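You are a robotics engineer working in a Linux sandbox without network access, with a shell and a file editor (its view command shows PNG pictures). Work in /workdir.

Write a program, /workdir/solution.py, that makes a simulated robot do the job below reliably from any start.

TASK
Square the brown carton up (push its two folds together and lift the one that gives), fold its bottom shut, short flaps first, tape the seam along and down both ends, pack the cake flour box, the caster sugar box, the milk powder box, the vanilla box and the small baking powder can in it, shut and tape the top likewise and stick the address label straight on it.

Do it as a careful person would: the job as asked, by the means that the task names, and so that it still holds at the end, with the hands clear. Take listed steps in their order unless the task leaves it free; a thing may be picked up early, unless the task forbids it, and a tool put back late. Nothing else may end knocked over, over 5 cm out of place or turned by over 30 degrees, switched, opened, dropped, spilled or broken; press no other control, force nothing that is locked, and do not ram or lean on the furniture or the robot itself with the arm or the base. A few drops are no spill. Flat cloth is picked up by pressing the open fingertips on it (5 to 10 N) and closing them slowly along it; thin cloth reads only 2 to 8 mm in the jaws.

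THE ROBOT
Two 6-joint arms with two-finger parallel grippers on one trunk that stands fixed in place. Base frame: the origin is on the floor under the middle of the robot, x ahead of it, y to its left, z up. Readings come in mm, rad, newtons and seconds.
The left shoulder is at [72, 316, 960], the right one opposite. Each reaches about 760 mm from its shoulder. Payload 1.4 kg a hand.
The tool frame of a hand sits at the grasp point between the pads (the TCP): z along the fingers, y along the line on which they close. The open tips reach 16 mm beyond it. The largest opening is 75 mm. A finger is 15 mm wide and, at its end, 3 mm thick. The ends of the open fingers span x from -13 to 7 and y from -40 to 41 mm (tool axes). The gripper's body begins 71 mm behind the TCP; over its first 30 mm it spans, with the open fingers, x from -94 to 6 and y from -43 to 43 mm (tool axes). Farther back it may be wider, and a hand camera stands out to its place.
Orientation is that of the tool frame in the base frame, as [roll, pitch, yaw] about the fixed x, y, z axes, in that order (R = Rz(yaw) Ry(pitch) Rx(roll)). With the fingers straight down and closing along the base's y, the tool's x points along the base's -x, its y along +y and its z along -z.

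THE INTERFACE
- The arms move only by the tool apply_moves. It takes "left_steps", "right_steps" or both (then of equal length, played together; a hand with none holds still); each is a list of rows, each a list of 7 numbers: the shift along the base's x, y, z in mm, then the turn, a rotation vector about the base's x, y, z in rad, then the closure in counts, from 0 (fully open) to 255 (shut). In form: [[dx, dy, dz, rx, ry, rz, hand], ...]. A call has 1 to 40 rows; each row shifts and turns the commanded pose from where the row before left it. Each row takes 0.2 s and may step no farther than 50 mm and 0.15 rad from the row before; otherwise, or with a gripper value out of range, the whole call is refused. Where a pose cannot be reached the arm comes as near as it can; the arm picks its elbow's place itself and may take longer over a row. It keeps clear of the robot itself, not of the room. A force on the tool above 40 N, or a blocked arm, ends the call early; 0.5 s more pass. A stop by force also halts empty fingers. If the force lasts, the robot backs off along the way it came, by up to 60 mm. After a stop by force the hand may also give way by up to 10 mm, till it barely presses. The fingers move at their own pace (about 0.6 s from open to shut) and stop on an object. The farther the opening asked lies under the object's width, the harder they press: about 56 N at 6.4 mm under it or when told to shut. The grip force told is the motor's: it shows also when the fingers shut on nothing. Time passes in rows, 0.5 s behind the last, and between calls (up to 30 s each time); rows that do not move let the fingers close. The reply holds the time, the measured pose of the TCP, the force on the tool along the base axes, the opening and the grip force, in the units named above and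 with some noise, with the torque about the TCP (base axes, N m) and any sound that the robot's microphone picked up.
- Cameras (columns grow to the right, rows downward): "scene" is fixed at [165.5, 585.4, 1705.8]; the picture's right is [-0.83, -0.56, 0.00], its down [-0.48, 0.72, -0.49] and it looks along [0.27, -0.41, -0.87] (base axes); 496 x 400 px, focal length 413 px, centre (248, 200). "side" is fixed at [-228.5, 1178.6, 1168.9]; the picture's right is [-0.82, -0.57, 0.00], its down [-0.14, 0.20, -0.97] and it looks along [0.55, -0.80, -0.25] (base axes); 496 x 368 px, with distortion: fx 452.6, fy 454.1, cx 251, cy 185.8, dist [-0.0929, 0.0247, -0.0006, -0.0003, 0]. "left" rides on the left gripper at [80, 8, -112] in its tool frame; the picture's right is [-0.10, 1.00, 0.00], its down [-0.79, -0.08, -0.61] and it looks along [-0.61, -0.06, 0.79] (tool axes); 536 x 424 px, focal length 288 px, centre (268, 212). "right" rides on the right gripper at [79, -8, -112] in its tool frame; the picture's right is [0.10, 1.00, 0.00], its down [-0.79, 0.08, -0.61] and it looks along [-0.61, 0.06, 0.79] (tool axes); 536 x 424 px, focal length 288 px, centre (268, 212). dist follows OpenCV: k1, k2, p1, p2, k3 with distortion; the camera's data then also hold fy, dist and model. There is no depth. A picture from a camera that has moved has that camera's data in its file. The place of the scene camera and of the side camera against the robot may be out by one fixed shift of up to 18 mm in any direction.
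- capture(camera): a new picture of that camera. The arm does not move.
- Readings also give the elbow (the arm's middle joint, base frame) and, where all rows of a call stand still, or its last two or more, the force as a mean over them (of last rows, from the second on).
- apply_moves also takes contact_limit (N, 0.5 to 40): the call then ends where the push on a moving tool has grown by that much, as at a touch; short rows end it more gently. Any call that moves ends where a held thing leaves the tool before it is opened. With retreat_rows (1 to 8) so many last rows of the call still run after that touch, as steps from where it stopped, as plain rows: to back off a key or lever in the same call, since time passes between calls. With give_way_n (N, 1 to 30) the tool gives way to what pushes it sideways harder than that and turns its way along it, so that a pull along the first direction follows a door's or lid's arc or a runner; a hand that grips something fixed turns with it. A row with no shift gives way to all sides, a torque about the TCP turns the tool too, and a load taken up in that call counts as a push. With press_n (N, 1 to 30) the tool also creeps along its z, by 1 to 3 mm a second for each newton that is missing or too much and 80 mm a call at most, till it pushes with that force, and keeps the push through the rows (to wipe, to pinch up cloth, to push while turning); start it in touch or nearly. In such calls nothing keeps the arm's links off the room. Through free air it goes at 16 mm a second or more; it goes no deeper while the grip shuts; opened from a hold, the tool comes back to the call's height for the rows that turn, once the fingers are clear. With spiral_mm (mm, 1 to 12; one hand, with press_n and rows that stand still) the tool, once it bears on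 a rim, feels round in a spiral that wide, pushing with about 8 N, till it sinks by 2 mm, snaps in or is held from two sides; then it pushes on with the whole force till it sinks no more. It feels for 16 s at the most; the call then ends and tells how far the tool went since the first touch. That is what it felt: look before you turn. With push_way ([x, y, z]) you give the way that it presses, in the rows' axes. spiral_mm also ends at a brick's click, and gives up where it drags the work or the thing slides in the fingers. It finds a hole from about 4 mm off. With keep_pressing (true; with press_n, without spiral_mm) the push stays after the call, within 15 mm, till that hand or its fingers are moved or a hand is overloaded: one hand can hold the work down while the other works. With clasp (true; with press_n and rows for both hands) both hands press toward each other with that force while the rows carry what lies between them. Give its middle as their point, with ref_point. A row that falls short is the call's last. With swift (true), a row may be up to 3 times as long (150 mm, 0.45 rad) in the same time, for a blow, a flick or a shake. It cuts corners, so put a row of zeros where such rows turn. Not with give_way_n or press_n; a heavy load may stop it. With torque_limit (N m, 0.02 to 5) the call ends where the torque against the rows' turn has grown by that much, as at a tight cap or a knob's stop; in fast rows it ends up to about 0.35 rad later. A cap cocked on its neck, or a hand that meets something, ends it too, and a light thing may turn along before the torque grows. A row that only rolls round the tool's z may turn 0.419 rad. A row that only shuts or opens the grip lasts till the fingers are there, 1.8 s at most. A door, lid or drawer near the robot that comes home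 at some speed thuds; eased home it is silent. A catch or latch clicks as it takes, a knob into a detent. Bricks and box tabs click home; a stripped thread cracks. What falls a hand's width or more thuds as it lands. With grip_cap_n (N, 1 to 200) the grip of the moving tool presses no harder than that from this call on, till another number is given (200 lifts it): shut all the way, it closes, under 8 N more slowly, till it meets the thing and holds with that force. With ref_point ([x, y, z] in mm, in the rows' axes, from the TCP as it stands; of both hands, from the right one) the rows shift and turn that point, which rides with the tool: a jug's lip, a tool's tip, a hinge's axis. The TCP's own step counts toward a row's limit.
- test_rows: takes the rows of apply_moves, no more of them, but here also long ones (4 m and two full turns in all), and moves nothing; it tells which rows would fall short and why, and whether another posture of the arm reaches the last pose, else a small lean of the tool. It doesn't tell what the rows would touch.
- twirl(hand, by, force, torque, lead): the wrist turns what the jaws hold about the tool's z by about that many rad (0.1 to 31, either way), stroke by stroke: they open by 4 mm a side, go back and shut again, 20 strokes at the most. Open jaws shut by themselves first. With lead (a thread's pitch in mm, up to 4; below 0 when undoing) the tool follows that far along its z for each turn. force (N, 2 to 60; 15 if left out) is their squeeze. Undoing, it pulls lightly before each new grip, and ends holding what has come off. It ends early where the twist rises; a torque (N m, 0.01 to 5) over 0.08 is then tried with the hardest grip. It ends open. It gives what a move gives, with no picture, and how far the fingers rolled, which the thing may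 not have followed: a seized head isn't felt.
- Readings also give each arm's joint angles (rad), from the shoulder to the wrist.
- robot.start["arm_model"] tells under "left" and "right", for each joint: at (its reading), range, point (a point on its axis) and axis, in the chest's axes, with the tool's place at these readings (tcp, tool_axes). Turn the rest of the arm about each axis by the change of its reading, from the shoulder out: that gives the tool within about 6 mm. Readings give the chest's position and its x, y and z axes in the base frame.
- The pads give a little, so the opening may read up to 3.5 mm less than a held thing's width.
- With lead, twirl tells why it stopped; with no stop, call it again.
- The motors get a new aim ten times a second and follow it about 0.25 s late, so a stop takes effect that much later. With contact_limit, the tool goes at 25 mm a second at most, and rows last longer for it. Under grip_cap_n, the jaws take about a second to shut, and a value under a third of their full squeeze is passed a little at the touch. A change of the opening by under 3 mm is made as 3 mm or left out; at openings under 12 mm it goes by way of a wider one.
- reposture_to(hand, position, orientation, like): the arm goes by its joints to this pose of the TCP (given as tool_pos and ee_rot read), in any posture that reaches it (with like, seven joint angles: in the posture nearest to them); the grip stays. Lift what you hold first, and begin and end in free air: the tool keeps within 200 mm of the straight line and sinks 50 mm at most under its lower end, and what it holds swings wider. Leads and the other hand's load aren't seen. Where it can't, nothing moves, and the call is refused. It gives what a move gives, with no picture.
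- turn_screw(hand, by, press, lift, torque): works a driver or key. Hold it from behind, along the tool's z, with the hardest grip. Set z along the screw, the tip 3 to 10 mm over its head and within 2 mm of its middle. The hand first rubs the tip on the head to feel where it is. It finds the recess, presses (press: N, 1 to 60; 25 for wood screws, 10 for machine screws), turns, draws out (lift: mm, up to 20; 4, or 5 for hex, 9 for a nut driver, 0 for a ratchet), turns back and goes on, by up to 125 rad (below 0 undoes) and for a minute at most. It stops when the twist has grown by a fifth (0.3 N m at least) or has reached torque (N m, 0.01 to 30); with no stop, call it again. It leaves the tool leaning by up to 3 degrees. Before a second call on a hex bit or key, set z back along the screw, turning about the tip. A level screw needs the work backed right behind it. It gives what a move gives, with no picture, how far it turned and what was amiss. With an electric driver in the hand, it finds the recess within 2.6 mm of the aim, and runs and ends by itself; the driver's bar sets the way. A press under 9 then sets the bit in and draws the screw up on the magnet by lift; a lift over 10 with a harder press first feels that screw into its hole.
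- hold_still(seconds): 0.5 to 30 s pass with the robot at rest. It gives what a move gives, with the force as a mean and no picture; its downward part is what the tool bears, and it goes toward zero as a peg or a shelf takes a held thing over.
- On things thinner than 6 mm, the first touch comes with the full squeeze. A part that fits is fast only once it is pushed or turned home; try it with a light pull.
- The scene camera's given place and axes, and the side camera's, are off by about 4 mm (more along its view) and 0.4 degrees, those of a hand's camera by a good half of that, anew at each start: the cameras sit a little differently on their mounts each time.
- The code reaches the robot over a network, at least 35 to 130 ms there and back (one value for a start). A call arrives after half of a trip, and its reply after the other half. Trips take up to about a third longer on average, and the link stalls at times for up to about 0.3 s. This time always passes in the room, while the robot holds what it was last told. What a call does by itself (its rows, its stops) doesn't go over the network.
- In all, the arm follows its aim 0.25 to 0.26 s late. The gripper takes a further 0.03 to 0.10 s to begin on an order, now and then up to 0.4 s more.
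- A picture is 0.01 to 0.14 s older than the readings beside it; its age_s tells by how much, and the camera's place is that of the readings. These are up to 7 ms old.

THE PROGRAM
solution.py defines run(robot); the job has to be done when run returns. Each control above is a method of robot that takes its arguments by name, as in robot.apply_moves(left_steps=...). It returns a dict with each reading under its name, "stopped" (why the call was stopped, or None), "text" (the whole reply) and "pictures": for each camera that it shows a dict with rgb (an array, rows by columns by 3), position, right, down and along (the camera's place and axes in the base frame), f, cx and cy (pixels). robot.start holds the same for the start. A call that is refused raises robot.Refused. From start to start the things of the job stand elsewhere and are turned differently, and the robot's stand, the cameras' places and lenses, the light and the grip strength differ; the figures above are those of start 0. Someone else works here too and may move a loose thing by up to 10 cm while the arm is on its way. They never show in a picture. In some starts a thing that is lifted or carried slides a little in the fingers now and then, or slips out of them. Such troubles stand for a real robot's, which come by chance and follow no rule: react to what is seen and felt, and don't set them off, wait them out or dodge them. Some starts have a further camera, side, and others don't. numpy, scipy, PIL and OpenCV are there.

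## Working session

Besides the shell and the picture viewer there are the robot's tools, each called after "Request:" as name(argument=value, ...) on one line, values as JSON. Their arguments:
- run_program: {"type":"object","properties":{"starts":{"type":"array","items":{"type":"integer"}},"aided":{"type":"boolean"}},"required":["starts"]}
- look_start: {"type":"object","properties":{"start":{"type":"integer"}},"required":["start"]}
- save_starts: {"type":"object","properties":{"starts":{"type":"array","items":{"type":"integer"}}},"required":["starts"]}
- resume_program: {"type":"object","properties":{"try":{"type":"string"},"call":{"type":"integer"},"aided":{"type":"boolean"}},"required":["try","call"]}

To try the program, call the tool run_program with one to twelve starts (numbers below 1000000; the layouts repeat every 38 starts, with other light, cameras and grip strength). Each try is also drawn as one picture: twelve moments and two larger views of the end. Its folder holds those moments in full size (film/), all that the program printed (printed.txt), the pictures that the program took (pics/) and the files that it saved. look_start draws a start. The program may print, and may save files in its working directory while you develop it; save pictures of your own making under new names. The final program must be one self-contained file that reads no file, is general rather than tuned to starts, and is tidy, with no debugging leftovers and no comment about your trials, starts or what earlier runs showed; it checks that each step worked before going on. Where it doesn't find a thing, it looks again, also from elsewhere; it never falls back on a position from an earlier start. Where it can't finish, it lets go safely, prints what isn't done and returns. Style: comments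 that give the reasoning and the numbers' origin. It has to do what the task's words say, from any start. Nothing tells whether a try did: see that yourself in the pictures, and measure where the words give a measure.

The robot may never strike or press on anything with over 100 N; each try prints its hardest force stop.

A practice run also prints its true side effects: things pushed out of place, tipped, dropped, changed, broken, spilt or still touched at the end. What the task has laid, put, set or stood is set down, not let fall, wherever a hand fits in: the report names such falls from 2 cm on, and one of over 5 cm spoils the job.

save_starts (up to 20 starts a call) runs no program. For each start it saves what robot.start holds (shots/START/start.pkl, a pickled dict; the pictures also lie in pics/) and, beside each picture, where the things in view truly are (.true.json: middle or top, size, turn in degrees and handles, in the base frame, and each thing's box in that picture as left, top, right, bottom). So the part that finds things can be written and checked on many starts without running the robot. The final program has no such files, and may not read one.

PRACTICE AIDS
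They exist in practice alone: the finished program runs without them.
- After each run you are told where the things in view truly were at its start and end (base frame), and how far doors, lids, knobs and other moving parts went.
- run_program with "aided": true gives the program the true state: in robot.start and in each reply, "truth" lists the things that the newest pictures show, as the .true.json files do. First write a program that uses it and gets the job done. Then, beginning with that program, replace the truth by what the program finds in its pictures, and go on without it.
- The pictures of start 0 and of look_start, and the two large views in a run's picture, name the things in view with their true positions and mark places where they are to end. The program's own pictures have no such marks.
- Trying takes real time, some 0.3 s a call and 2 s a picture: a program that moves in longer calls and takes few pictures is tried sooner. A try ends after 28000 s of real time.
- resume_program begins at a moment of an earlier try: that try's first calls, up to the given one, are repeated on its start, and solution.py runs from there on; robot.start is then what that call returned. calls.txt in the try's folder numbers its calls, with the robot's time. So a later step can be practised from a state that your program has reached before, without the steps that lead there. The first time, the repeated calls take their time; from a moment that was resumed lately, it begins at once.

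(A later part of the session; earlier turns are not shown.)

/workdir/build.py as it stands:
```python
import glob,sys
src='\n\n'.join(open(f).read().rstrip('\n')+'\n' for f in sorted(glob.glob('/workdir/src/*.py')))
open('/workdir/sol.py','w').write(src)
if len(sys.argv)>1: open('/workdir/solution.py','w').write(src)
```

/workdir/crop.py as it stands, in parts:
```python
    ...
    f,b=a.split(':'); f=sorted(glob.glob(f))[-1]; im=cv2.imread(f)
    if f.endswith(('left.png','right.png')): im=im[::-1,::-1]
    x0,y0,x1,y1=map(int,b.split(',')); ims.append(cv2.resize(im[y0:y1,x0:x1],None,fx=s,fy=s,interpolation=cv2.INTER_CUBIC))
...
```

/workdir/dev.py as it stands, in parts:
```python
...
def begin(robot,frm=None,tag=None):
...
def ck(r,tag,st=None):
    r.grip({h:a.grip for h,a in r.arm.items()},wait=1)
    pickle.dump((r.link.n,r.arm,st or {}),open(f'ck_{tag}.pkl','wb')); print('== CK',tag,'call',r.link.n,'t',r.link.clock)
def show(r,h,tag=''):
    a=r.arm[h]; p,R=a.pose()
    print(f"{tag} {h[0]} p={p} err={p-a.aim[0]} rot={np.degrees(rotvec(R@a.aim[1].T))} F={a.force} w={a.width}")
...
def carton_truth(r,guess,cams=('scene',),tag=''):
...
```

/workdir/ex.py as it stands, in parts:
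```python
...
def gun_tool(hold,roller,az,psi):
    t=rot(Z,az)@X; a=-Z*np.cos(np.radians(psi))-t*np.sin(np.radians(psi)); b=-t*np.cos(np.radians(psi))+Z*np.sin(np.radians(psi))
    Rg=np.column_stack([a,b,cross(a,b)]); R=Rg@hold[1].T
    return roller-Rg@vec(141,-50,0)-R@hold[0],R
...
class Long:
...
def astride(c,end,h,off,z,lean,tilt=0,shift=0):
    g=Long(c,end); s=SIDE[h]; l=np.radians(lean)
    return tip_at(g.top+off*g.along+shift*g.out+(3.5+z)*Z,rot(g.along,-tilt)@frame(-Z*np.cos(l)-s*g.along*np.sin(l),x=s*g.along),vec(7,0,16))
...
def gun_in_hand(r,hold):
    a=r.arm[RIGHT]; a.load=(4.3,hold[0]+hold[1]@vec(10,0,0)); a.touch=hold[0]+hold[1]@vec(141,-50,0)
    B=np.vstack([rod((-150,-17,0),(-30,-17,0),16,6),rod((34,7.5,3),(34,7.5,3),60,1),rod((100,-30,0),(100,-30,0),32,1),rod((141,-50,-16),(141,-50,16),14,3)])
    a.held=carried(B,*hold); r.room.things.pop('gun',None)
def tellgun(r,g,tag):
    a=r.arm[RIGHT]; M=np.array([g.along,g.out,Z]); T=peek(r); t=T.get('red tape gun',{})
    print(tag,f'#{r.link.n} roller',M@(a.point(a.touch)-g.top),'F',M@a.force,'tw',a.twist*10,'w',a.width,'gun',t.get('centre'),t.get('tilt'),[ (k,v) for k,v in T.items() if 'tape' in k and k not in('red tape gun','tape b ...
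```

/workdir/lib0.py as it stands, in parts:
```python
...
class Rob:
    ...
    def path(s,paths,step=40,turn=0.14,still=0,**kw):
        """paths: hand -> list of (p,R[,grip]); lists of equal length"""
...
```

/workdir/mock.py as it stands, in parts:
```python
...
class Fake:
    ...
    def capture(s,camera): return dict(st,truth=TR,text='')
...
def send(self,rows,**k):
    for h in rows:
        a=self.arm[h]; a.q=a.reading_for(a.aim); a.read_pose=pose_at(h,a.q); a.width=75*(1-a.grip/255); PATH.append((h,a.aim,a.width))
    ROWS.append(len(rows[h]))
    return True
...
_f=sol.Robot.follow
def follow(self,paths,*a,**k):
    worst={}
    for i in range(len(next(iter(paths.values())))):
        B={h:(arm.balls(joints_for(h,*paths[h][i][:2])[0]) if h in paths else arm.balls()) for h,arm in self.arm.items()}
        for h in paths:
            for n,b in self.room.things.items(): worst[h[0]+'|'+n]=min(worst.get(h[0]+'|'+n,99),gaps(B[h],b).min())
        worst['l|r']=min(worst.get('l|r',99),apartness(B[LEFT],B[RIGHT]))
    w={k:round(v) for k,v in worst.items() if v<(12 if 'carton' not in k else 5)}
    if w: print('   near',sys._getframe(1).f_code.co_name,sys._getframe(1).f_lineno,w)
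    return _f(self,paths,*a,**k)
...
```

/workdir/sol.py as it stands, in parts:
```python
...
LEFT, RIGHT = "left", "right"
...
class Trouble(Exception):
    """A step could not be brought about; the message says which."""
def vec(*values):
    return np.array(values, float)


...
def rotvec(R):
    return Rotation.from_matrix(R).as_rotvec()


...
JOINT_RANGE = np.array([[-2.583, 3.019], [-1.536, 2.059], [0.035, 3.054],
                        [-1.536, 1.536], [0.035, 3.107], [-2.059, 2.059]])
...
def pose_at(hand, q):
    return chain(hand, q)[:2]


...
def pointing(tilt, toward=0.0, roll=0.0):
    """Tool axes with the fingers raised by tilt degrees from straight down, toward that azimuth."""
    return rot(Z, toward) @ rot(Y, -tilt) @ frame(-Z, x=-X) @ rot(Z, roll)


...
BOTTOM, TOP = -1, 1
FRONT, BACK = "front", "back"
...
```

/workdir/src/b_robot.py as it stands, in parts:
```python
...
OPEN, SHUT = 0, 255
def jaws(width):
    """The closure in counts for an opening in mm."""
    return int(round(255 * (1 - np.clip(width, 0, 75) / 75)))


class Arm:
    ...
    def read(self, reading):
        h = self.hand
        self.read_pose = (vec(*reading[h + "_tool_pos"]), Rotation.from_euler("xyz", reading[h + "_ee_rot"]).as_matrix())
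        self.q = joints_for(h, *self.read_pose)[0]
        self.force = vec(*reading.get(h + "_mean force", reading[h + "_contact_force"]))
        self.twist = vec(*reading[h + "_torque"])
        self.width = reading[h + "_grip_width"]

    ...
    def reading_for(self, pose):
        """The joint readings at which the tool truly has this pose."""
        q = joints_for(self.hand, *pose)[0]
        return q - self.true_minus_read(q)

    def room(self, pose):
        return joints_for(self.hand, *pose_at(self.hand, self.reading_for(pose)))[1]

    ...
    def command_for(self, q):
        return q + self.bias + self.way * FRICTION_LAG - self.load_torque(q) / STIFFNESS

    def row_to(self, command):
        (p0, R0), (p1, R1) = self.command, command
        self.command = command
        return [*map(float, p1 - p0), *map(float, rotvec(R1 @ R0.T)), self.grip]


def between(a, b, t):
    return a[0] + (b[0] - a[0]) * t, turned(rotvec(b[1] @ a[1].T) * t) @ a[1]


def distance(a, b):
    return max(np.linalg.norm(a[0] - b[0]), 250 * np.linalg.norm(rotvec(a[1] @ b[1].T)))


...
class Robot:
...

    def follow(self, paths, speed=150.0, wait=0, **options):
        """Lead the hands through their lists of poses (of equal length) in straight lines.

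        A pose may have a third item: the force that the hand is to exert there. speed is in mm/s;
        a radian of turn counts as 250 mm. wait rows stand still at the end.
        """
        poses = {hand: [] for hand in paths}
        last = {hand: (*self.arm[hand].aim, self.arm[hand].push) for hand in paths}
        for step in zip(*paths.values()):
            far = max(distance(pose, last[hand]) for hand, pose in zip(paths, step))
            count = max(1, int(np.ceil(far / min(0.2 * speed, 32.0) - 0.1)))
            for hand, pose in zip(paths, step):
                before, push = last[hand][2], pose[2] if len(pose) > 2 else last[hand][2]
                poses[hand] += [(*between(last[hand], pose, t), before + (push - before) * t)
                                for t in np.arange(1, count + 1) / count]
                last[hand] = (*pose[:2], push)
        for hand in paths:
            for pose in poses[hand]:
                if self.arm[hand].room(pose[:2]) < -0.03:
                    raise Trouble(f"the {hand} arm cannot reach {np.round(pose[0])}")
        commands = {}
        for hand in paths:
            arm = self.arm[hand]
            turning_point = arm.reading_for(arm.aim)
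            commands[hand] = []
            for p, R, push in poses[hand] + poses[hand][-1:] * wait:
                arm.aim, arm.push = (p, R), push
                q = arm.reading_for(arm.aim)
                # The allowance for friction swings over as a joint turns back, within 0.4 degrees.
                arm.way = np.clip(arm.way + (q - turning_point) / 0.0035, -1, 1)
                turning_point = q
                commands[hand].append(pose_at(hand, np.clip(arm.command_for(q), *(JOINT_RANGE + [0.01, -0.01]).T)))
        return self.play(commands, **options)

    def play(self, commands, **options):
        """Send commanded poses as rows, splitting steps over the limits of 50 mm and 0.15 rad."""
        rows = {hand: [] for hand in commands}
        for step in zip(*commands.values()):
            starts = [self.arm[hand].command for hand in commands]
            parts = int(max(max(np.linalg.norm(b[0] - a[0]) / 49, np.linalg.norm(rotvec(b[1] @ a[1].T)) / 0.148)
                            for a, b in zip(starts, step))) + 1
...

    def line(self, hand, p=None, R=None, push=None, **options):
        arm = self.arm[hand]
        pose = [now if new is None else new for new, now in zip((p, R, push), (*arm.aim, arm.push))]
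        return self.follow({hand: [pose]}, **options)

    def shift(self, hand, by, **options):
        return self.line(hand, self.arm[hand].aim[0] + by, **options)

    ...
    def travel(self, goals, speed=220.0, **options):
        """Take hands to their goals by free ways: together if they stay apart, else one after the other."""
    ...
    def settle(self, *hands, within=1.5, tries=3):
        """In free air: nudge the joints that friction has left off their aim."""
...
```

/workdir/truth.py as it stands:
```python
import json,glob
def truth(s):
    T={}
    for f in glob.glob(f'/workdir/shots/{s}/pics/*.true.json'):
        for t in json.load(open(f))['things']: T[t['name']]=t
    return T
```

View /workdir/v/a.png

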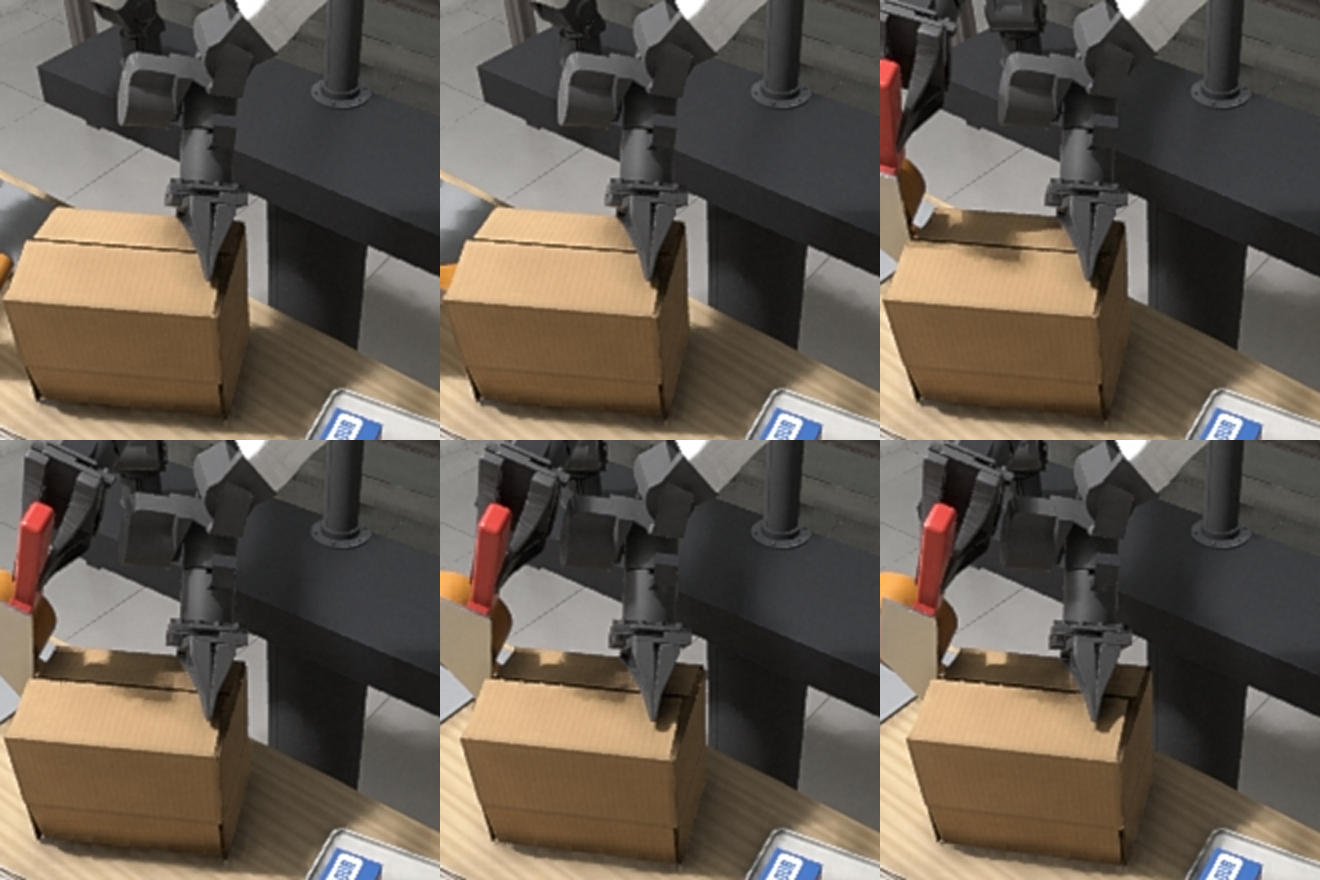

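```bash
cd /workdir
ls runs/052*/film; python3 -c "
import cv2; im=cv2.imread('runs/052_start36/film.png'); print(im.shape); cv2.imwrite('v/a.png',im[int(im.shape[0]*.55):])"
```

```text
00_280s.png
01_314s.png
02_332s.png
03_353s.png
04_369s.png
05_369s.png
06_378s.png
07_378s.png
08_380s.png
09_381s.png
10_382s.png
11_383s.png
(1000, 1280, 3)
```

View /workdir/v/a.png

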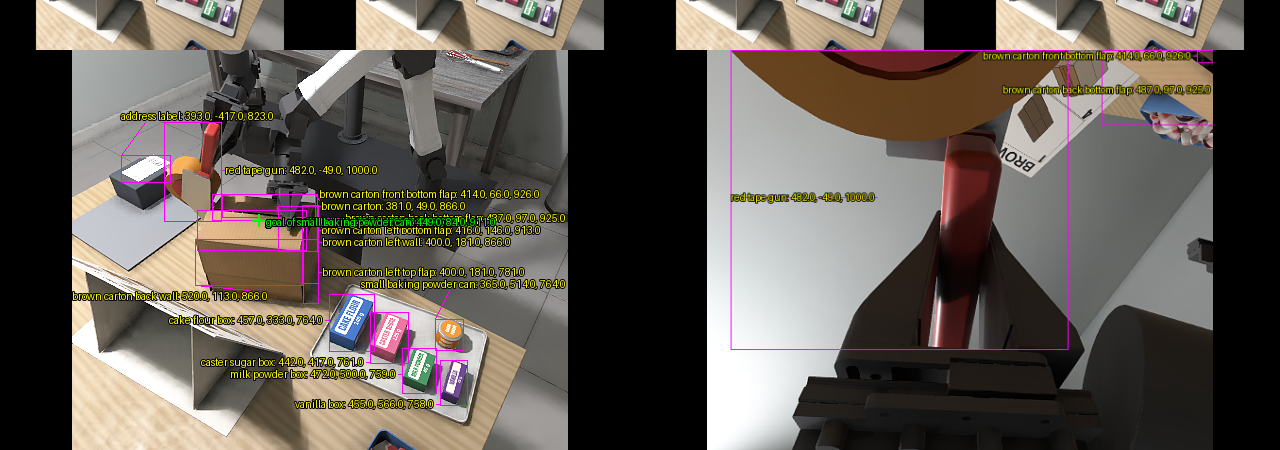

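```bash
cd /workdir && python3 - <<'E'
s=open('src/b_robot.py').read()
s=s.replace('''    def row_to(self, command):
        (p0, R0), (p1, R1) = self.command, command
        self.command = command
        return [*map(float, p1 - p0), *map(float, rotvec(R1 @ R0.T)), self.grip]
''','''    def row_to(self, command):
        (p0, R0), (p1, R1) = self.command, command
        self.command = command
        return [*map(float, p1 - p0), *map(float, rotvec(R1 @ R0.T)), int(round(self.grip))]
''')
old=s[s.index('    def follow(self'):s.index('    def line(self')]
new='''    def follow(self, paths, speed=150.0, wait=0, **options):
        """Lead the hands through their lists of waypoints (of equal length) in straight lines.

        A waypoint is a pose, to which the force that the hand is to exert and then its closure may
        be added. speed is in mm/s, a radian of turn counting as 250 mm. wait rows stand still at the end.
        """
        points = {hand: [] for hand in paths}
        last = {hand: (*self.arm[hand].aim, self.arm[hand].push, self.arm[hand].grip) for hand in paths}
        for step in zip(*paths.values()):
            far = max(distance(point, last[hand]) for hand, point in zip(paths, step))
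            count = max(1, int(np.ceil(far / min(0.2 * speed, 32.0) - 0.1)))
            for hand, point in zip(paths, step):
                a, b = last[hand], (*point, *last[hand][len(point):])
                points[hand] += [(*between(a, b, t), a[2] + (b[2] - a[2]) * t, a[3] + (b[3] - a[3]) * t)
                                 for t in np.arange(1, count + 1) / count]
                last[hand] = b
        for hand in paths:
            for point in points[hand]:
                if self.arm[hand].room(point[:2]) < -0.03:
                    raise Trouble(f"the {hand} arm cannot reach {np.round(point[0])}")
        commands = {}
        for hand in paths:
            arm = self.arm[hand]
            turning_point = arm.reading_for(arm.aim)
            commands[hand] = []
            for p, R, push, grip in points[hand] + points[hand][-1:] * wait:
                arm.aim, arm.push = (p, R), push
                q = arm.reading_for(arm.aim)
                # The allowance for friction swings over as a joint turns back, within 0.4 degrees.
                arm.way = np.clip(arm.way + (q - turning_point) / 0.0035, -1, 1)
                turning_point = q
                commands[hand].append((*pose_at(hand, np.clip(arm.command_for(q), *(JOINT_RANGE + [0.01, -0.01]).T)), grip))
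        return self.play(commands, **options)

    def play(self, commands, **options):
        """Send commanded poses (and closures) as rows, splitting steps over the limits of 50 mm and 0.15 rad."""
        rows = {hand: [] for hand in commands}
        for step in zip(*commands.values()):
            starts = [self.arm[hand].command for hand in commands]
            parts = int(max(max(np.linalg.norm(b[0] - a[0]) / 49, np.linalg.norm(rotvec(b[1] @ a[1].T)) / 0.148)
                            for a, b in zip(starts, step))) + 1
            for hand, a, b in zip(commands, starts, step):
                arm = self.arm[hand]
                arm.grip = b[2] if len(b) > 2 else arm.grip
                rows[hand] += [arm.row_to(between(a, b, (k + 1) / parts)) for k in range(parts)]
        return self.send(rows, **options)

'''
s=s.replace(old,new); open('src/b_robot.py','w').write(s)
E
python3 build.py; cat >> ex.py <<'E'
def straddle(r,c,end,off=85,lean=35,F=17,r0=55):
    L=r.arm[LEFT]; L.touch=vec(7,0,16); f0=(c.flaps[end,FRONT]+c.flaps[end,BACK])/2
    def A(f,k=1,up=0):
        s,co=np.sin(np.radians(f)),np.cos(np.radians(f))
        return (*astride(c,end,LEFT,off,r0*co+3.5*s-3.5+up,lean),-k*14*s*max(f-f0,0)/(90-f0)*Z,jaws(2*(75-r0*s+3.5*co)))
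    L.grip=OPEN; r.travel({LEFT:A(f0,0,34)[:2]}); r.settle(LEFT,tries=2)
    r.follow({LEFT:[A(f0)]},speed=60,wait=1); carton_truth(r,c,tag='on'); show(r,LEFT)
    r.follow({LEFT:[A(f) for f in np.linspace(f0,72,4)[1:]]},speed=40,wait=1); carton_truth(r,c,tag='72'); show(r,LEFT)
    r.follow({LEFT:[A(81),A(90),A(90,F/14)]},speed=40,wait=2); d=carton_truth(r,c,tag='shut'); show(r,LEFT)
    return d,A
E
cat > solution.py <<'E'
import sys; sys.path.insert(0,'/workdir')
from ex import *
def run(robot):
    r,st=begin(robot,'051','gun'); c=st['c']; hold=st['hold']; R=r.arm[RIGHT]
    gun_in_hand(r,hold); r.shift(RIGHT,90*Z,speed=100)
    c,A=straddle(r,c,BOTTOM); g=Long(c,BOTTOM); az=np.degrees(np.arctan2(g.along[1],g.along[0])); al=g.along
    G=lambda s,z,psi,fs=0,fz=0:(*gun_tool(hold,g.top+s*al+z*Z,az,psi),fs*al+fz*Z)
    r.travel({RIGHT:G(-160,-50,-40)[:2]},speed=160); r.settle(RIGHT,tries=2); tellgun(r,g,'before')
    st['c']=c; ck(r,'ready',st)
    r.follow({RIGHT:[G(-126,-50,-40),G(-126,-50,-40,3)]},speed=40,wait=2); tellgun(r,g,'wall')
    r.follow({RIGHT:[G(-126,-45,-40,3,4),G(-126,-8,-35,3,5)]},speed=40,wait=1); tellgun(r,g,'up')
    r.follow({RIGHT:[G(-124,6,-30,2,5),G(-117,17,-25,3,3)]},speed=40,wait=1); tellgun(r,g,'corner')
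    r.follow({RIGHT:[G(-105,18,-15,4,0),G(-92,16,-5,5,-3)]},speed=40,wait=1); tellgun(r,g,'over'); carton_truth(r,c)
    r.follow({RIGHT:[G(-60,16,5,5,-6),G(0,16,5,5,-6)]},speed=40,wait=1); tellgun(r,g,'mid'); carton_truth(r,c)
    ck(r,'mid',st)
E
python3 -O mock.py 1
```

```text
MOCK OK calls 13 robot s 36 cpu 0.9
   near straddle 206 {'l|carton': 1}
on
 l p=[396.5 118.9 971.1] err=[-0.2  0.  -0.1] rot=[ 0.  0. -0.] F=[ 0.9 -0.6 -1.1] w=68.52941176470588
   near straddle 207 {'l|carton': -1}
72
 l p=[396.7 118.9 954.3] err=[0. 0. 0.] rot=[ 0. -0. -0.] F=[ 0.9 -0.6 -1.1] w=47.647058823529406
   near straddle 208 {'l|carton': -2}
shut
 l p=[397.  118.9 937.5] err=[0.2 0.  0.1] rot=[ 0.  -0.1  0. ] F=[ 0.9 -0.6 -1.1] w=40.0
before #205 roller [-159.7   -0.3  -50. ] F [ 0.8 -1.3  3.3] tw [-0.3  1.7 -0.3] w 0.0 gun [ 476.8 -267.   777. ] None []
== CK ready call 205 t 0.0
   near run 10 {'r|carton': -2}
wall #206 roller [-125.7   -0.4  -50. ] F [ 0.8 -1.3  3.3] tw [-0.3  1.7 -0.3] w 0.0 gun [ 476.8 -267.   777. ] None []
   near run 11 {'r|carton': -2}
up #207 roller [-125.4   -0.7   -8. ] F [ 0.8 -1.3  3.3] tw [-0.3  1.7 -0.3] w 0.0 gun [ 476.8 -267.   777. ] None []
   near run 12 {'r|carton': -2}
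corner #208 roller [-116.6   -0.4   16.9] F [ 0.8 -1.3  3.3] tw [-0.3  1.7 -0.3] w 0.0 gun [ 476.8 -267.   777. ] None []
   near run 13 {'r|carton': -14}
over #209 roller [-92.  -0.  16.] F [ 0.8 -1.3  3.3] tw [-0.3  1.7 -0.3] w 0.0 gun [ 476.8 -267.   777. ] None []
None
   near run 14 {'r|carton': -12}
mid #210 roller [ 0.2  0.3 16.4] F [ 0.8 -1.3  3.3] tw [-0.3  1.7 -0.3] w 0.0 gun [ 476.8 -267.   777. ] None []
None
== CK mid call 210 t 0.0
```

Request:
resume_program(try="051_start36", call=204, aided=true)

```text
start 36: the program ran to its end; ended at 389 s after 29 calls; force stops 0; side effects: kit gun is still touched; kit carton back bottom is still touched; kit carton front bottom is still touched; picture: runs/053_start36/film.png
truly, at the start (base frame, mm): brown carton middle [423.0, 95.0, 742.0], turned -88.0 degrees; cake flour box middle [457.0, 333.0, 764.0], turned -170.0 degrees; brown carton inside top [379.0, 94.0, 818.0], turned -88.0 degrees; caster sugar box middle [442.0, 417.0, 761.0], turned -170.0 degrees; milk powder box middle [472.0, 500.0, 759.0], turned -170.0 degrees; vanilla box middle [455.0, 566.0, 758.0], turned -170.0 degrees; small baking powder can middle [365.0, 514.0, 764.0], turned -170.0 degrees; address label middle [393.0, -417.0, 823.0], turned -88.0 degrees; brown carton back bottom flap middle [338.0, -57.0, 751.0], turned to 0.0 degrees (shut 90.0, open 0.0); brown carton front bottom flap middle [334.0, 92.0, 742.0], turned to 0.0 degrees (shut 90.0, open 0.0); brown carton left bottom flap middle [337.0, 128.0, 748.0], turned to 0.0 degrees (shut 90.0, open 0.0); brown carton back wall middle [427.0, -55.0, 751.0], turned to 178.0 degrees (shut 90.0, open 0.0); brown carton left wall middle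 [422.0, 130.0, 748.0], turned to 2.0 degrees (shut 90.0, open 0.0); brown carton back top flap middle [516.0, -53.0, 751.0], turned to 0.0 degrees (shut 90.0, open 0.0); brown carton front top flap middle [512.0, 97.0, 742.0], turned to 0.0 degrees (shut 90.0, open 0.0); brown carton left top flap middle [507.0, 132.0, 748.0], turned to 0.0 degrees (shut 90.0, open 0.0)
truly, at the end (base frame, mm): brown carton middle [389.0, 18.0, 866.0], turned -60.0 degrees; cake flour box middle [457.0, 333.0, 764.0], turned -170.0 degrees; brown carton inside top [455.0, 57.0, 911.0], turned -60.0 degrees; caster sugar box middle [442.0, 417.0, 761.0], turned -170.0 degrees; milk powder box middle [472.0, 500.0, 759.0], turned -170.0 degrees; vanilla box middle [455.0, 566.0, 758.0], turned -170.0 degrees; small baking powder can middle [365.0, 514.0, 764.0], turned -170.0 degrees; address label middle [393.0, -417.0, 823.0], turned -88.0 degrees; brown carton left bottom flap middle [418.0, 117.0, 913.0], turned to 90.1 degrees (shut 90.0, open 0.0); brown carton left wall middle [400.0, 151.0, 866.0], turned to 87.6 degrees (shut 90.0, open 0.0); brown carton front bottom flap middle [422.0, 37.0, 917.0], turned to 90.3 degrees (shut 90.0, open 0.0); red tape gun middle [452.0, 47.0, 1071.0], turned 95.0 degrees; brown carton back bottom flap middle [491.0, 71.0, 917.0], turned to 90.3 degrees (shut 90.0, open 0.0); brown carton back wall middle [524.0, 90.0, 866.0], turned to 92.4 degrees (shut 90.0, open 0.0); brown carton left top flap middle [400.0, 151.0, 781.0], turned to -0.0 degrees (shut 90.0, open 0.0); brown carton right bottom flap middle [495.0, -9.0, 913.0], turned to 90.1 degrees (shut 90.0, open 0.0)
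truly, parts that move: brown carton back bottom flap turns from 90 (shut) to 0 (open) degrees: 0 at the start, 0 to 90.3 on the way, 90.3 at the end; brown carton front bottom flap turns from 90 (shut) to 0 (open) degrees: 0 at the start, 0 to 90.3 on the way, 90.3 at the end; brown carton left bottom flap turns from 90 (shut) to 0 (open) degrees: 0 at the start, 0 to 90.1 on the way, 90.1 at the end; brown carton back wall turns from 90 (shut) to 0 (open) degrees: 178 at the start, 92.4 to 178 on the way, 92.4 at the end; brown carton left wall turns from 90 (shut) to 0 (open) degrees: 2 at the start, 2 to 87.6 on the way, 87.6 at the end; brown carton back top flap turns from 90 (shut) to 0 (open) degrees: 0 at the start, 0 to 0 on the way, 0 at the end; brown carton front top flap turns from 90 (shut) to 0 (open) degrees: 0 at the start, 0 to 0 on the way, 0 at the end; brown carton left top flap turns from 90 (shut) to 0 (open) degrees: 0 at the start, 0 to 0 on the way, -0 at the end
```

```bash
cd /workdir && cat > last.py <<'E'
# last.py cam x0,y0,x1,y1 scale cols idx,idx,...  : crops of the newest run's pictures -> v/a.png
import glob,cv2,numpy as np,sys
d=sorted(glob.glob('runs/*'))[-1]; cam=sys.argv[1]; x0,y0,x1,y1=map(int,sys.argv[2].split(',')); s=float(sys.argv[3]); cols=int(sys.argv[4])
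f=[x for x in sorted(glob.glob(d+f'/pics/*{cam}.png')) if '/000_' not in x]; print(len(f))
if len(sys.argv)>5: f=[f[int(i)] for i in sys.argv[5].split(',')]
ims=[]
for x in f:
    im=cv2.imread(x)
    if x.endswith(('left.png','right.png')): im=im[::-1,::-1]
    im=cv2.resize(im[y0:y1,x0:x1],None,fx=s,fy=s,interpolation=cv2.INTER_CUBIC); cv2.putText(im,x.split('/')[-1][:-4],(4,14),0,.5,(0,255,255)); ims.append(im)
ims+=[ims[0]*0]*(-len(ims)%cols)
cv2.imwrite('v/a.png',np.vstack([np.hstack(ims[i:i+cols]) for i in range(0,len(ims),cols)]))
E
cat $(ls -d runs/*|tail -1)/log.txt; python3 last.py scene 110,40,330,260 2 3 -5,-4,-1
```

```text
on #210 p [440.1  41.7 866.2] along az 120 el -0 top pitch -90 skew 87.6 bl=89 bf=50 bb=53 br=89 res 0.4/4
 l p=[396.  118.6 971.5] err=[-0.7 -0.3  0.4] rot=[-0.4  0.5 -0. ] F=[-0.8  0.3  1.2] w=68.0
72 #212 p [439.   42.  866.3] along az 120 el 0 top pitch -90 skew 87.6 bl=89 bf=73 bb=76 br=89 res 0.6/5
 l p=[395.  118.9 949.9] err=[-1.7  0.  -4.4] rot=[-0.1  1.  -0. ] F=[ 0.2 -0.9  9. ] w=47.2
shut #214 p [439.   42.  866.2] along az 120 el -0 top pitch -90 skew 87.5 bl=90 bf=90 bb=90 br=90 res 0.4/5
 l p=[391.2 119.2 932. ] err=[-5.5  0.3 -5.5] rot=[-0.   1.6 -0.2] F=[ 0.3 -0.8 19.4] w=39.2
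before #219 roller [-156.6   -0.9  -46.6] F [ 3.2 -3.5 -3.7] tw [-1.4 -0.7 -0.8] w 21.9 gun [604.0, -191.0, 955.0] 92 []
== CK ready call 220 t 372.7
wall #222 roller [-123.3   -1.9  -56.1] F [-6.3  4.  -5.4] tw [-5.7 -2.2 -0.2] w 21.9 gun [587.0, -168.0, 941.0] 91 []
   ! 223 apply_moves heard: rip
up #224 roller [-89.4   4.8  33.9] F [-0.4 -0.8 -7.8] tw [-1.4 -1.3 -0.2] w 21.9 gun [573.0, -132.0, 1032.0] 96 []
   ! 225 apply_moves heard: snap
corner #226 roller [-79.3   3.5  42.5] F [-0.3  0.1 -7.4] tw [-0.9 -1.3  0.2] w 21.9 gun [558.0, -109.0, 1063.0] 95 []
over #228 roller [-26.4 -16.1   9.5] F [-0.3  3.5 -2.5] tw [2.6 0.1 0.3] w 21.9 gun [504.0, -36.0, 1056.0] 89 []
 #229 p [439.6  42.3 866.2] along az 120 el -0 top pitch -90 skew 87.6 bl=90 bf=90 bb=90 br=90 res 0.4/5
   ! 230 apply_moves heard: rip, rip
mid #231 roller [45.8 -8.5 11.4] F [-5.6 -4.9  1.2] tw [-1.9  3.8  1.8] w 21.9 gun [452.0, 47.0, 1071.0] 91 []
 #232 p [440.6  43.2 866.2] along az 120 el 0 top pitch -90 skew 87.6 bl=90 bf=90 bb=90 br=90 res 0.6/5
== CK mid call 233 t 388.5
11
```

View /workdir/v/a.png

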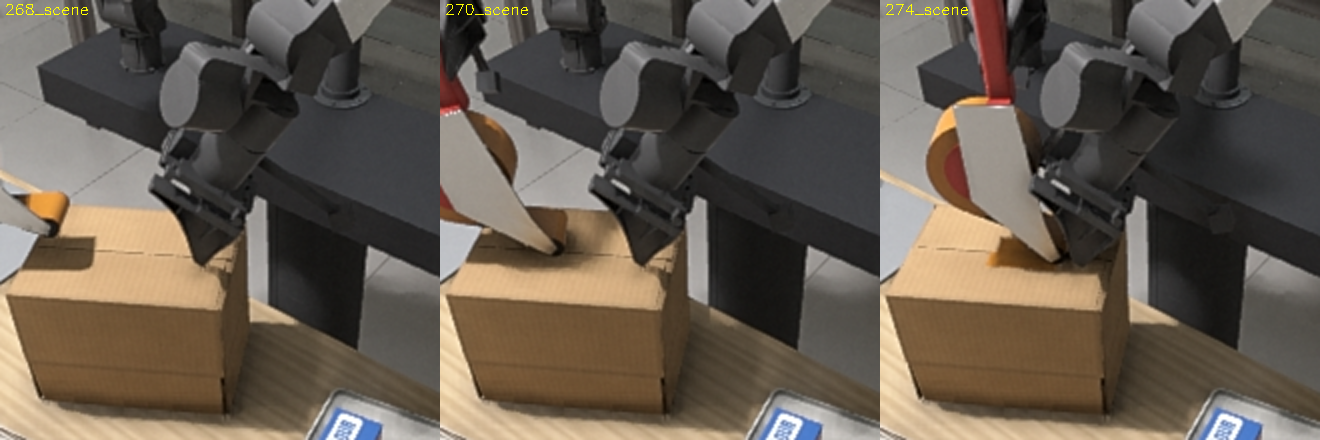

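```bash
cd /workdir
cat > solution.py <<'E'
import sys; sys.path.insert(0,'/workdir')
from ex import *
def run(robot):
    r,st=begin(robot,'053','ready'); c=st['c']; hold=st['hold']; R=r.arm[RIGHT]; L=r.arm[LEFT]; r.room.things.pop('gun')
    g=Long(c,BOTTOM); az=np.degrees(np.arctan2(g.along[1],g.along[0])); al=g.along
    G=lambda s,z,psi,fs=0,fz=0:(*gun_tool(hold,g.top+s*al+z*Z,az,psi),fs*al+fz*Z)
    r.follow({RIGHT:[G(-124,-48,-35),G(-124,-48,-35,3)]},speed=40,wait=2); tellgun(r,g,'wall')
    r.follow({RIGHT:[G(-124,-14,-25,3,.5)]},speed=40,wait=1); tellgun(r,g,'up')
    r.follow({RIGHT:[G(-124,2,-15,1.2,.5),G(-119,12,-8,.8,0)]},speed=40,wait=1); tellgun(r,g,'corner')
    r.follow({RIGHT:[G(-109,15,0,.5,-1),G(-96,15,8,.5,-3)]},speed=40,wait=1); tellgun(r,g,'over'); carton_truth(r,c)
    r.follow({RIGHT:[G(-70,15,15,1,-5),G(-15,15,15,1,-5)]},speed=40,wait=1); tellgun(r,g,'mid'); carton_truth(r,c)
    p,Q=L.aim; r.follow({LEFT:[(p+4*Z,Q,0*Z),(p+30*Z+20*al,Q)]},speed=80,wait=1); tellgun(r,g,'left off'); carton_truth(r,c)
    r.travel({LEFT:(vec(280,420,1000),pointing(30,-50))})
    ck(r,'mid',st)
    r.follow({RIGHT:[G(85,15,40,1,-5)]},speed=40,wait=1); tellgun(r,g,'end'); carton_truth(r,c)
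    r.follow({RIGHT:[G(108,15,55,.5,-2),G(119,12,65,0,-1.2)]},speed=40,wait=1); tellgun(r,g,'corner2'); carton_truth(r,c)
    r.follow({RIGHT:[G(125,0,70,-1,-1),G(125,-15,70,-1.5,-1)]},speed=40,wait=1); tellgun(r,g,'round'); carton_truth(r,c)
    r.follow({RIGHT:[G(125,-50,70,-1.5,-1)]},speed=40,wait=1); tellgun(r,g,'down'); carton_truth(r,c); r.link.capture(camera='left')
    r.follow({RIGHT:[G(128,-50,50,-.5,0)]},speed=40,wait=1); tellgun(r,g,'psi50')
    r.follow({RIGHT:[G(132,-50,35,0,0)]},speed=40,wait=1); tellgun(r,g,'psi35')
    r.follow({RIGHT:[G(145,-52,25,0,0)]},speed=40,wait=1); tellgun(r,g,'psi25')
    r.follow({RIGHT:[G(175,-55,25,0,0)]},speed=40,wait=1); tellgun(r,g,'away'); carton_truth(r,c,('scene','side')); r.link.capture(camera='left')
    ck(r,'taped',st)
E
python3 -O mock.py 1 | grep -v '^None\|roller'
```

```text
MOCK OK calls 17 robot s 44 cpu 0.2
   near run 7 {'r|carton': -4}
   near run 8 {'r|carton': -4}
   near run 9 {'r|carton': -4}
   near run 10 {'r|carton': -2}
   near run 11 {'r|carton': -2}
   near run 12 {'l|carton': 4}
== CK mid call 226 t 0.0
   near run 15 {'r|carton': -2}
   near run 16 {'r|carton': -3, 'l|r': 3}
   near run 17 {'r|carton': -3, 'l|r': 1}
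   near run 18 {'r|carton': -3}
   near run 19 {'r|carton': 0, 'l|r': 10}
   near run 20 {'r|carton': -6}
   near run 21 {'r|carton': -1}
== CK taped call 236 t 0.0
```

```bash
cd /workdir && sed -i 's/vec(280,420,1000),pointing(30,-50)/vec(330,480,960),pointing(45,-75)/' solution.py && python3 -O mock.py 1 | grep -v '^None\|roller'; grep -n "def pointing" -A6 src/c_calib.py
```

```text
  File "/workdir/mock.py", line 35, in <module>
    try: runpy.run_path('/workdir/solution.py')['run'](Fake()); print('MOCK OK calls',len(ROWS),'robot s',round(sum(ROWS)*.2+len(ROWS)*.6),'cpu',round(time.time()-t,1),file=out)
         ~~~~~~~~~~~~~~~~~~~~~~~~~~~~~~~~~~~~~~~~~~~~~^^^^^^^^
  File "/workdir/solution.py", line 13, in run
    r.travel({LEFT:(vec(330,480,960),pointing(45,-75))})
    ~~~~~~~~^^^^^^^^^^^^^^^^^^^^^^^^^^^^^^^^^^^^^^^^^^^^
  File "/workdir/sol.py", line 352, in travel
    self.follow({hand: [pose_at(hand, q) for q in way]}, speed, **options)
    ~~~~~~~~~~~^^^^^^^^^^^^^^^^^^^^^^^^^^^^^^^^^^^^^^^^^^^^^^^^^^^^^^^^^^^
  File "/workdir/mock.py", line 32, in follow
    return _f(self,paths,*a,**k)
  File "/workdir/sol.py", line 296, in follow
    raise Trouble(f"the {hand} arm cannot reach {np.round(point[0])}")
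sol.Trouble: the left arm cannot reach [346. 456. 956.]

   near run 7 {'r|carton': -4}
   near run 8 {'r|carton': -4}
   near run 9 {'r|carton': -4}
   near run 10 {'r|carton': -2}
   near run 11 {'r|carton': -2}
   near run 12 {'l|carton': 4}

149:def pointing(tilt, toward=0.0, roll=0.0):
150-    """Tool axes with the fingers raised by tilt degrees from straight down, toward that azimuth."""
151-    return rot(Z, toward) @ rot(Y, -tilt) @ frame(-Z, x=-X) @ rot(Z, roll)
152-
153-
154-# Postures of the left arm for the survey (the right one mirrors them): place, tilt, azimuth, roll.
155-# They keep 200 mm over the table, short of the leaflet, and turn every wrist joint both ways.
```

```bash
cd /workdir && sed -i 's/vec(330,480,960),pointing(45,-75)/vec(420,400,980),pointing(25,-40)/' solution.py && python3 -O mock.py 1 | grep -v '^None\|roller'
```

```text
MOCK OK calls 17 robot s 44 cpu 0.2
   near run 7 {'r|carton': -4}
   near run 8 {'r|carton': -4}
   near run 9 {'r|carton': -4}
   near run 10 {'r|carton': -2}
   near run 11 {'r|carton': -2}
   near run 12 {'l|carton': 4}
== CK mid call 226 t 0.0
   near run 15 {'r|carton': -2}
   near run 16 {'r|carton': -3}
   near run 17 {'r|carton': -3}
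   near run 18 {'r|carton': -3}
   near run 19 {'r|carton': 0}
   near run 20 {'r|carton': -6}
   near run 21 {'r|carton': -1}
== CK taped call 236 t 0.0
```

Request:
resume_program(try="053_start36", call=220, aided=true)

```text
start 36: the program ran to its end; ended at 415 s after 42 calls; force stops 0; side effects: kit gun is still touched; picture: runs/054_start36/film.png
truly, at the start (base frame, mm): brown carton middle [423.0, 95.0, 742.0], turned -88.0 degrees; cake flour box middle [457.0, 333.0, 764.0], turned -170.0 degrees; brown carton inside top [379.0, 94.0, 818.0], turned -88.0 degrees; caster sugar box middle [442.0, 417.0, 761.0], turned -170.0 degrees; milk powder box middle [472.0, 500.0, 759.0], turned -170.0 degrees; vanilla box middle [455.0, 566.0, 758.0], turned -170.0 degrees; small baking powder can middle [365.0, 514.0, 764.0], turned -170.0 degrees; address label middle [393.0, -417.0, 823.0], turned -88.0 degrees; brown carton back bottom flap middle [338.0, -57.0, 751.0], turned to 0.0 degrees (shut 90.0, open 0.0); brown carton front bottom flap middle [334.0, 92.0, 742.0], turned to 0.0 degrees (shut 90.0, open 0.0); brown carton left bottom flap middle [337.0, 128.0, 748.0], turned to 0.0 degrees (shut 90.0, open 0.0); brown carton back wall middle [427.0, -55.0, 751.0], turned to 178.0 degrees (shut 90.0, open 0.0); brown carton left wall middle [422.0, 130.0, 748.0], turned to 2.0 degrees (shut 90.0, open 0.0); brown carton back top flap middle [516.0, -53.0, 751.0], turned to 0.0 degrees (shut 90.0, open 0.0); brown carton front top flap middle [512.0, 97.0, 742.0], turned to 0.0 degrees (shut 90.0, open 0.0); brown carton left top flap middle [507.0, 132.0, 748.0], turned to 0.0 degrees (shut 90.0, open 0.0)
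truly, at the end (base frame, mm): brown carton middle [390.0, 16.0, 866.0], turned -62.0 degrees; cake flour box middle [457.0, 333.0, 764.0], turned -170.0 degrees; brown carton inside top [458.0, 52.0, 911.0], turned -62.0 degrees; caster sugar box middle [442.0, 417.0, 761.0], turned -170.0 degrees; milk powder box middle [472.0, 500.0, 759.0], turned -170.0 degrees; vanilla box middle [455.0, 566.0, 758.0], turned -170.0 degrees; small baking powder can middle [365.0, 514.0, 764.0], turned -170.0 degrees; address label middle [393.0, -417.0, 823.0], turned -88.0 degrees; red tape gun middle [363.0, 217.0, 1075.0], turned 1.0 degrees; white goods tray middle [437.0, 441.0, 746.0], turned -170.0 degrees; brown carton left bottom flap middle [423.0, 113.0, 914.0], turned to 88.8 degrees (shut 90.0, open 0.0); brown carton left wall middle [406.0, 148.0, 866.0], turned to 87.4 degrees (shut 90.0, open 0.0); brown carton front bottom flap middle [417.0, 30.0, 940.0], turned to 53.1 degrees (shut 90.0, open 0.0); brown carton back bottom flap middle [501.0, 69.0, 940.0], turned to 53.2 degrees (shut 90.0, open 0.0); brown carton left top flap middle [406.0, 148.0, 781.0], turned to -0.0 degrees (shut 90.0, open 0.0); brown carton back wall middle [528.0, 83.0, 866.0], turned to 92.6 degrees (shut 90.0, open 0.0)
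truly, parts that move: brown carton back bottom flap turns from 90 (shut) to 0 (open) degrees: 0 at the start, 0 to 90.3 on the way, 53.2 at the end; brown carton front bottom flap turns from 90 (shut) to 0 (open) degrees: 0 at the start, 0 to 90.3 on the way, 53.1 at the end; brown carton left bottom flap turns from 90 (shut) to 0 (open) degrees: 0 at the start, 0 to 90.1 on the way, 88.8 at the end; brown carton back wall turns from 90 (shut) to 0 (open) degrees: 178 at the start, 92.4 to 178 on the way, 92.6 at the end; brown carton left wall turns from 90 (shut) to 0 (open) degrees: 2 at the start, 2 to 87.6 on the way, 87.4 at the end; brown carton back top flap turns from 90 (shut) to 0 (open) degrees: 0 at the start, 0 to 0 on the way, 0 at the end; brown carton front top flap turns from 90 (shut) to 0 (open) degrees: 0 at the start, 0 to 5.7 on the way, 5.7 at the end; brown carton left top flap turns from 90 (shut) to 0 (open) degrees: 0 at the start, 0 to 0 on the way, -0 at the end
```

```bash
cd /workdir && cat $(ls -d runs/*|tail -1)/log.txt; python3 last.py scene 110,40,350,260 1.8 3 3,7,9,13,17,-1
```

```text
wall #222 roller [-123.6   -0.2  -53.6] F [-6.6  4.7 -5.5] tw [-5.8 -3.7  0. ] w 21.9 gun [589.0, -159.0, 955.0] 95 []
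up #224 roller [-125.3    3.7  -18.7] F [-4.7 -1.1 -6.7] tw [-5.8 -3.6  0. ] w 21.9 gun [581.0, -143.0, 1010.0] 96 []
corner #226 roller [-104.     2.3    8.1] F [ 0.1 -0.  -6.9] tw [ 1.2 -0.2  0.7] w 21.9 gun [553.0, -93.0, 1061.0] 97 []
over #228 roller [-85.3   4.6  10.1] F [-0.8  1.2 -1.4] tw [2.2 0.1 0.5] w 21.9 gun [522.0, -41.0, 1078.0] 97 []
 #229 p [439.6  42.3 866.2] along az 120 el -0 top pitch -90 skew 87.5 bl=90 bf=90 bb=90 br=90 res 0.4/5
mid #231 roller [-4.4  0.9 11.2] F [-2.8 -3.4 -1.3] tw [-0.8  0.   0.2] w 21.9 gun [466.0, 42.0, 1081.0] 97 []
 #232 p [439.6  42.3 866.2] along az 120 el -0 top pitch -90 skew 87.6 bl=90 bf=90 bb=90 br=90 res 0.4/5
left off #234 roller [-3.1  1.7 11.3] F [-2.2 -2.9 -1.8] tw [-0.2 -0.2  0.4] w 21.9 gun [466.0, 43.0, 1081.0] 97 []
 #235 p [438.   41.2 866.2] along az 120 el -0 top pitch -90 skew 87.5 bl=90 bf=58 bb=90 br=90 res 0.4/5
== CK mid call 237 t 393.1
end #239 roller [99.4  4.  13.8] F [-5.9 -3.9 -0.4] tw [-1.4 -2.5  0.4] w 21.9 gun [380.0, 184.0, 1073.0] 97 []
 #240 p [440.7  45.  866.4] along az 119 el -0 top pitch -90 skew 87.5 bl=90 bf=53 bb=90 res 0.4/4
   ! 241 apply_moves right hand out of reach, approached as far as the arm can: row 11 (row 11: the arm would meet the other arm; short by 5.0 mm and 0.017 rad)
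corner2 #242 roller [125.3   1.4  -6.8] F [-7.1 -4.3 -4.9] tw [3.7 2.9 0.8] w 21.9 gun [350.0, 234.0, 1035.0] 94 []
 #243 p [443.   38.6 866.3] along az 118 el 0 top pitch -90 skew 87.4 bl=89 bf=53 bb=53 br=89 res 0.5/5
   ! 244 apply_moves right hand out of reach, approached as far as the arm can: row 1 (row 1: the arm would meet the other arm; short by 7.0 mm and 0.035 rad)
round #245 roller [124.5   1.2  -6.1] F [-6.3 -4.  -4.9] tw [3.4 2.1 0.8] w 21.9 gun [350.0, 233.0, 1035.0] 94 []
 #246 p [443.   38.6 866.3] along az 118 el 0 top pitch -90 skew 87.4 bl=89 bf=53 bb=53 br=89 res 0.5/5
down #248 roller [128.5   3.1 -31.3] F [ 0.8  1.5 -1.2] tw [2.1 3.1 0.8] w 21.9 gun [351.0, 236.0, 1011.0] 95 []
 #249 p [443.   38.6 866.3] along az 118 el 0 top pitch -90 skew 87.4 bl=89 bf=53 bb=53 br=89 res 0.5/5
psi50 #252 roller [156.9  10.4 -19.8] F [ 6.   4.9 -4.1] tw [ 2.9  1.2 -0.1] w 21.9 gun [361.0, 226.0, 1041.0] 96 []
psi35 #254 roller [176.5  11.   -2.7] F [ 4.   3.5 -3.5] tw [ 2.   1.2 -0.3] w 21.9 gun [373.0, 208.0, 1062.0] 98 []
psi25 #256 roller [194.2  12.    7.6] F [ 4.9  4.6 -3.3] tw [ 1.5  0.6 -0.3] w 21.9 gun [378.0, 201.0, 1069.0] 98 []
away #258 roller [221.    7.3  11.8] F [-5.  -5.  -6.9] tw [1.2 0.9 0.8] w 21.9 gun [362.0, 217.0, 1074.0] 99 []
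 #260 p [443.   38.6 866.3] along az 118 el 0 top pitch -90 skew 87.4 bl=89 bf=53 bb=53 br=89 res 0.5/5
== CK taped call 262 t 414.8
22
```

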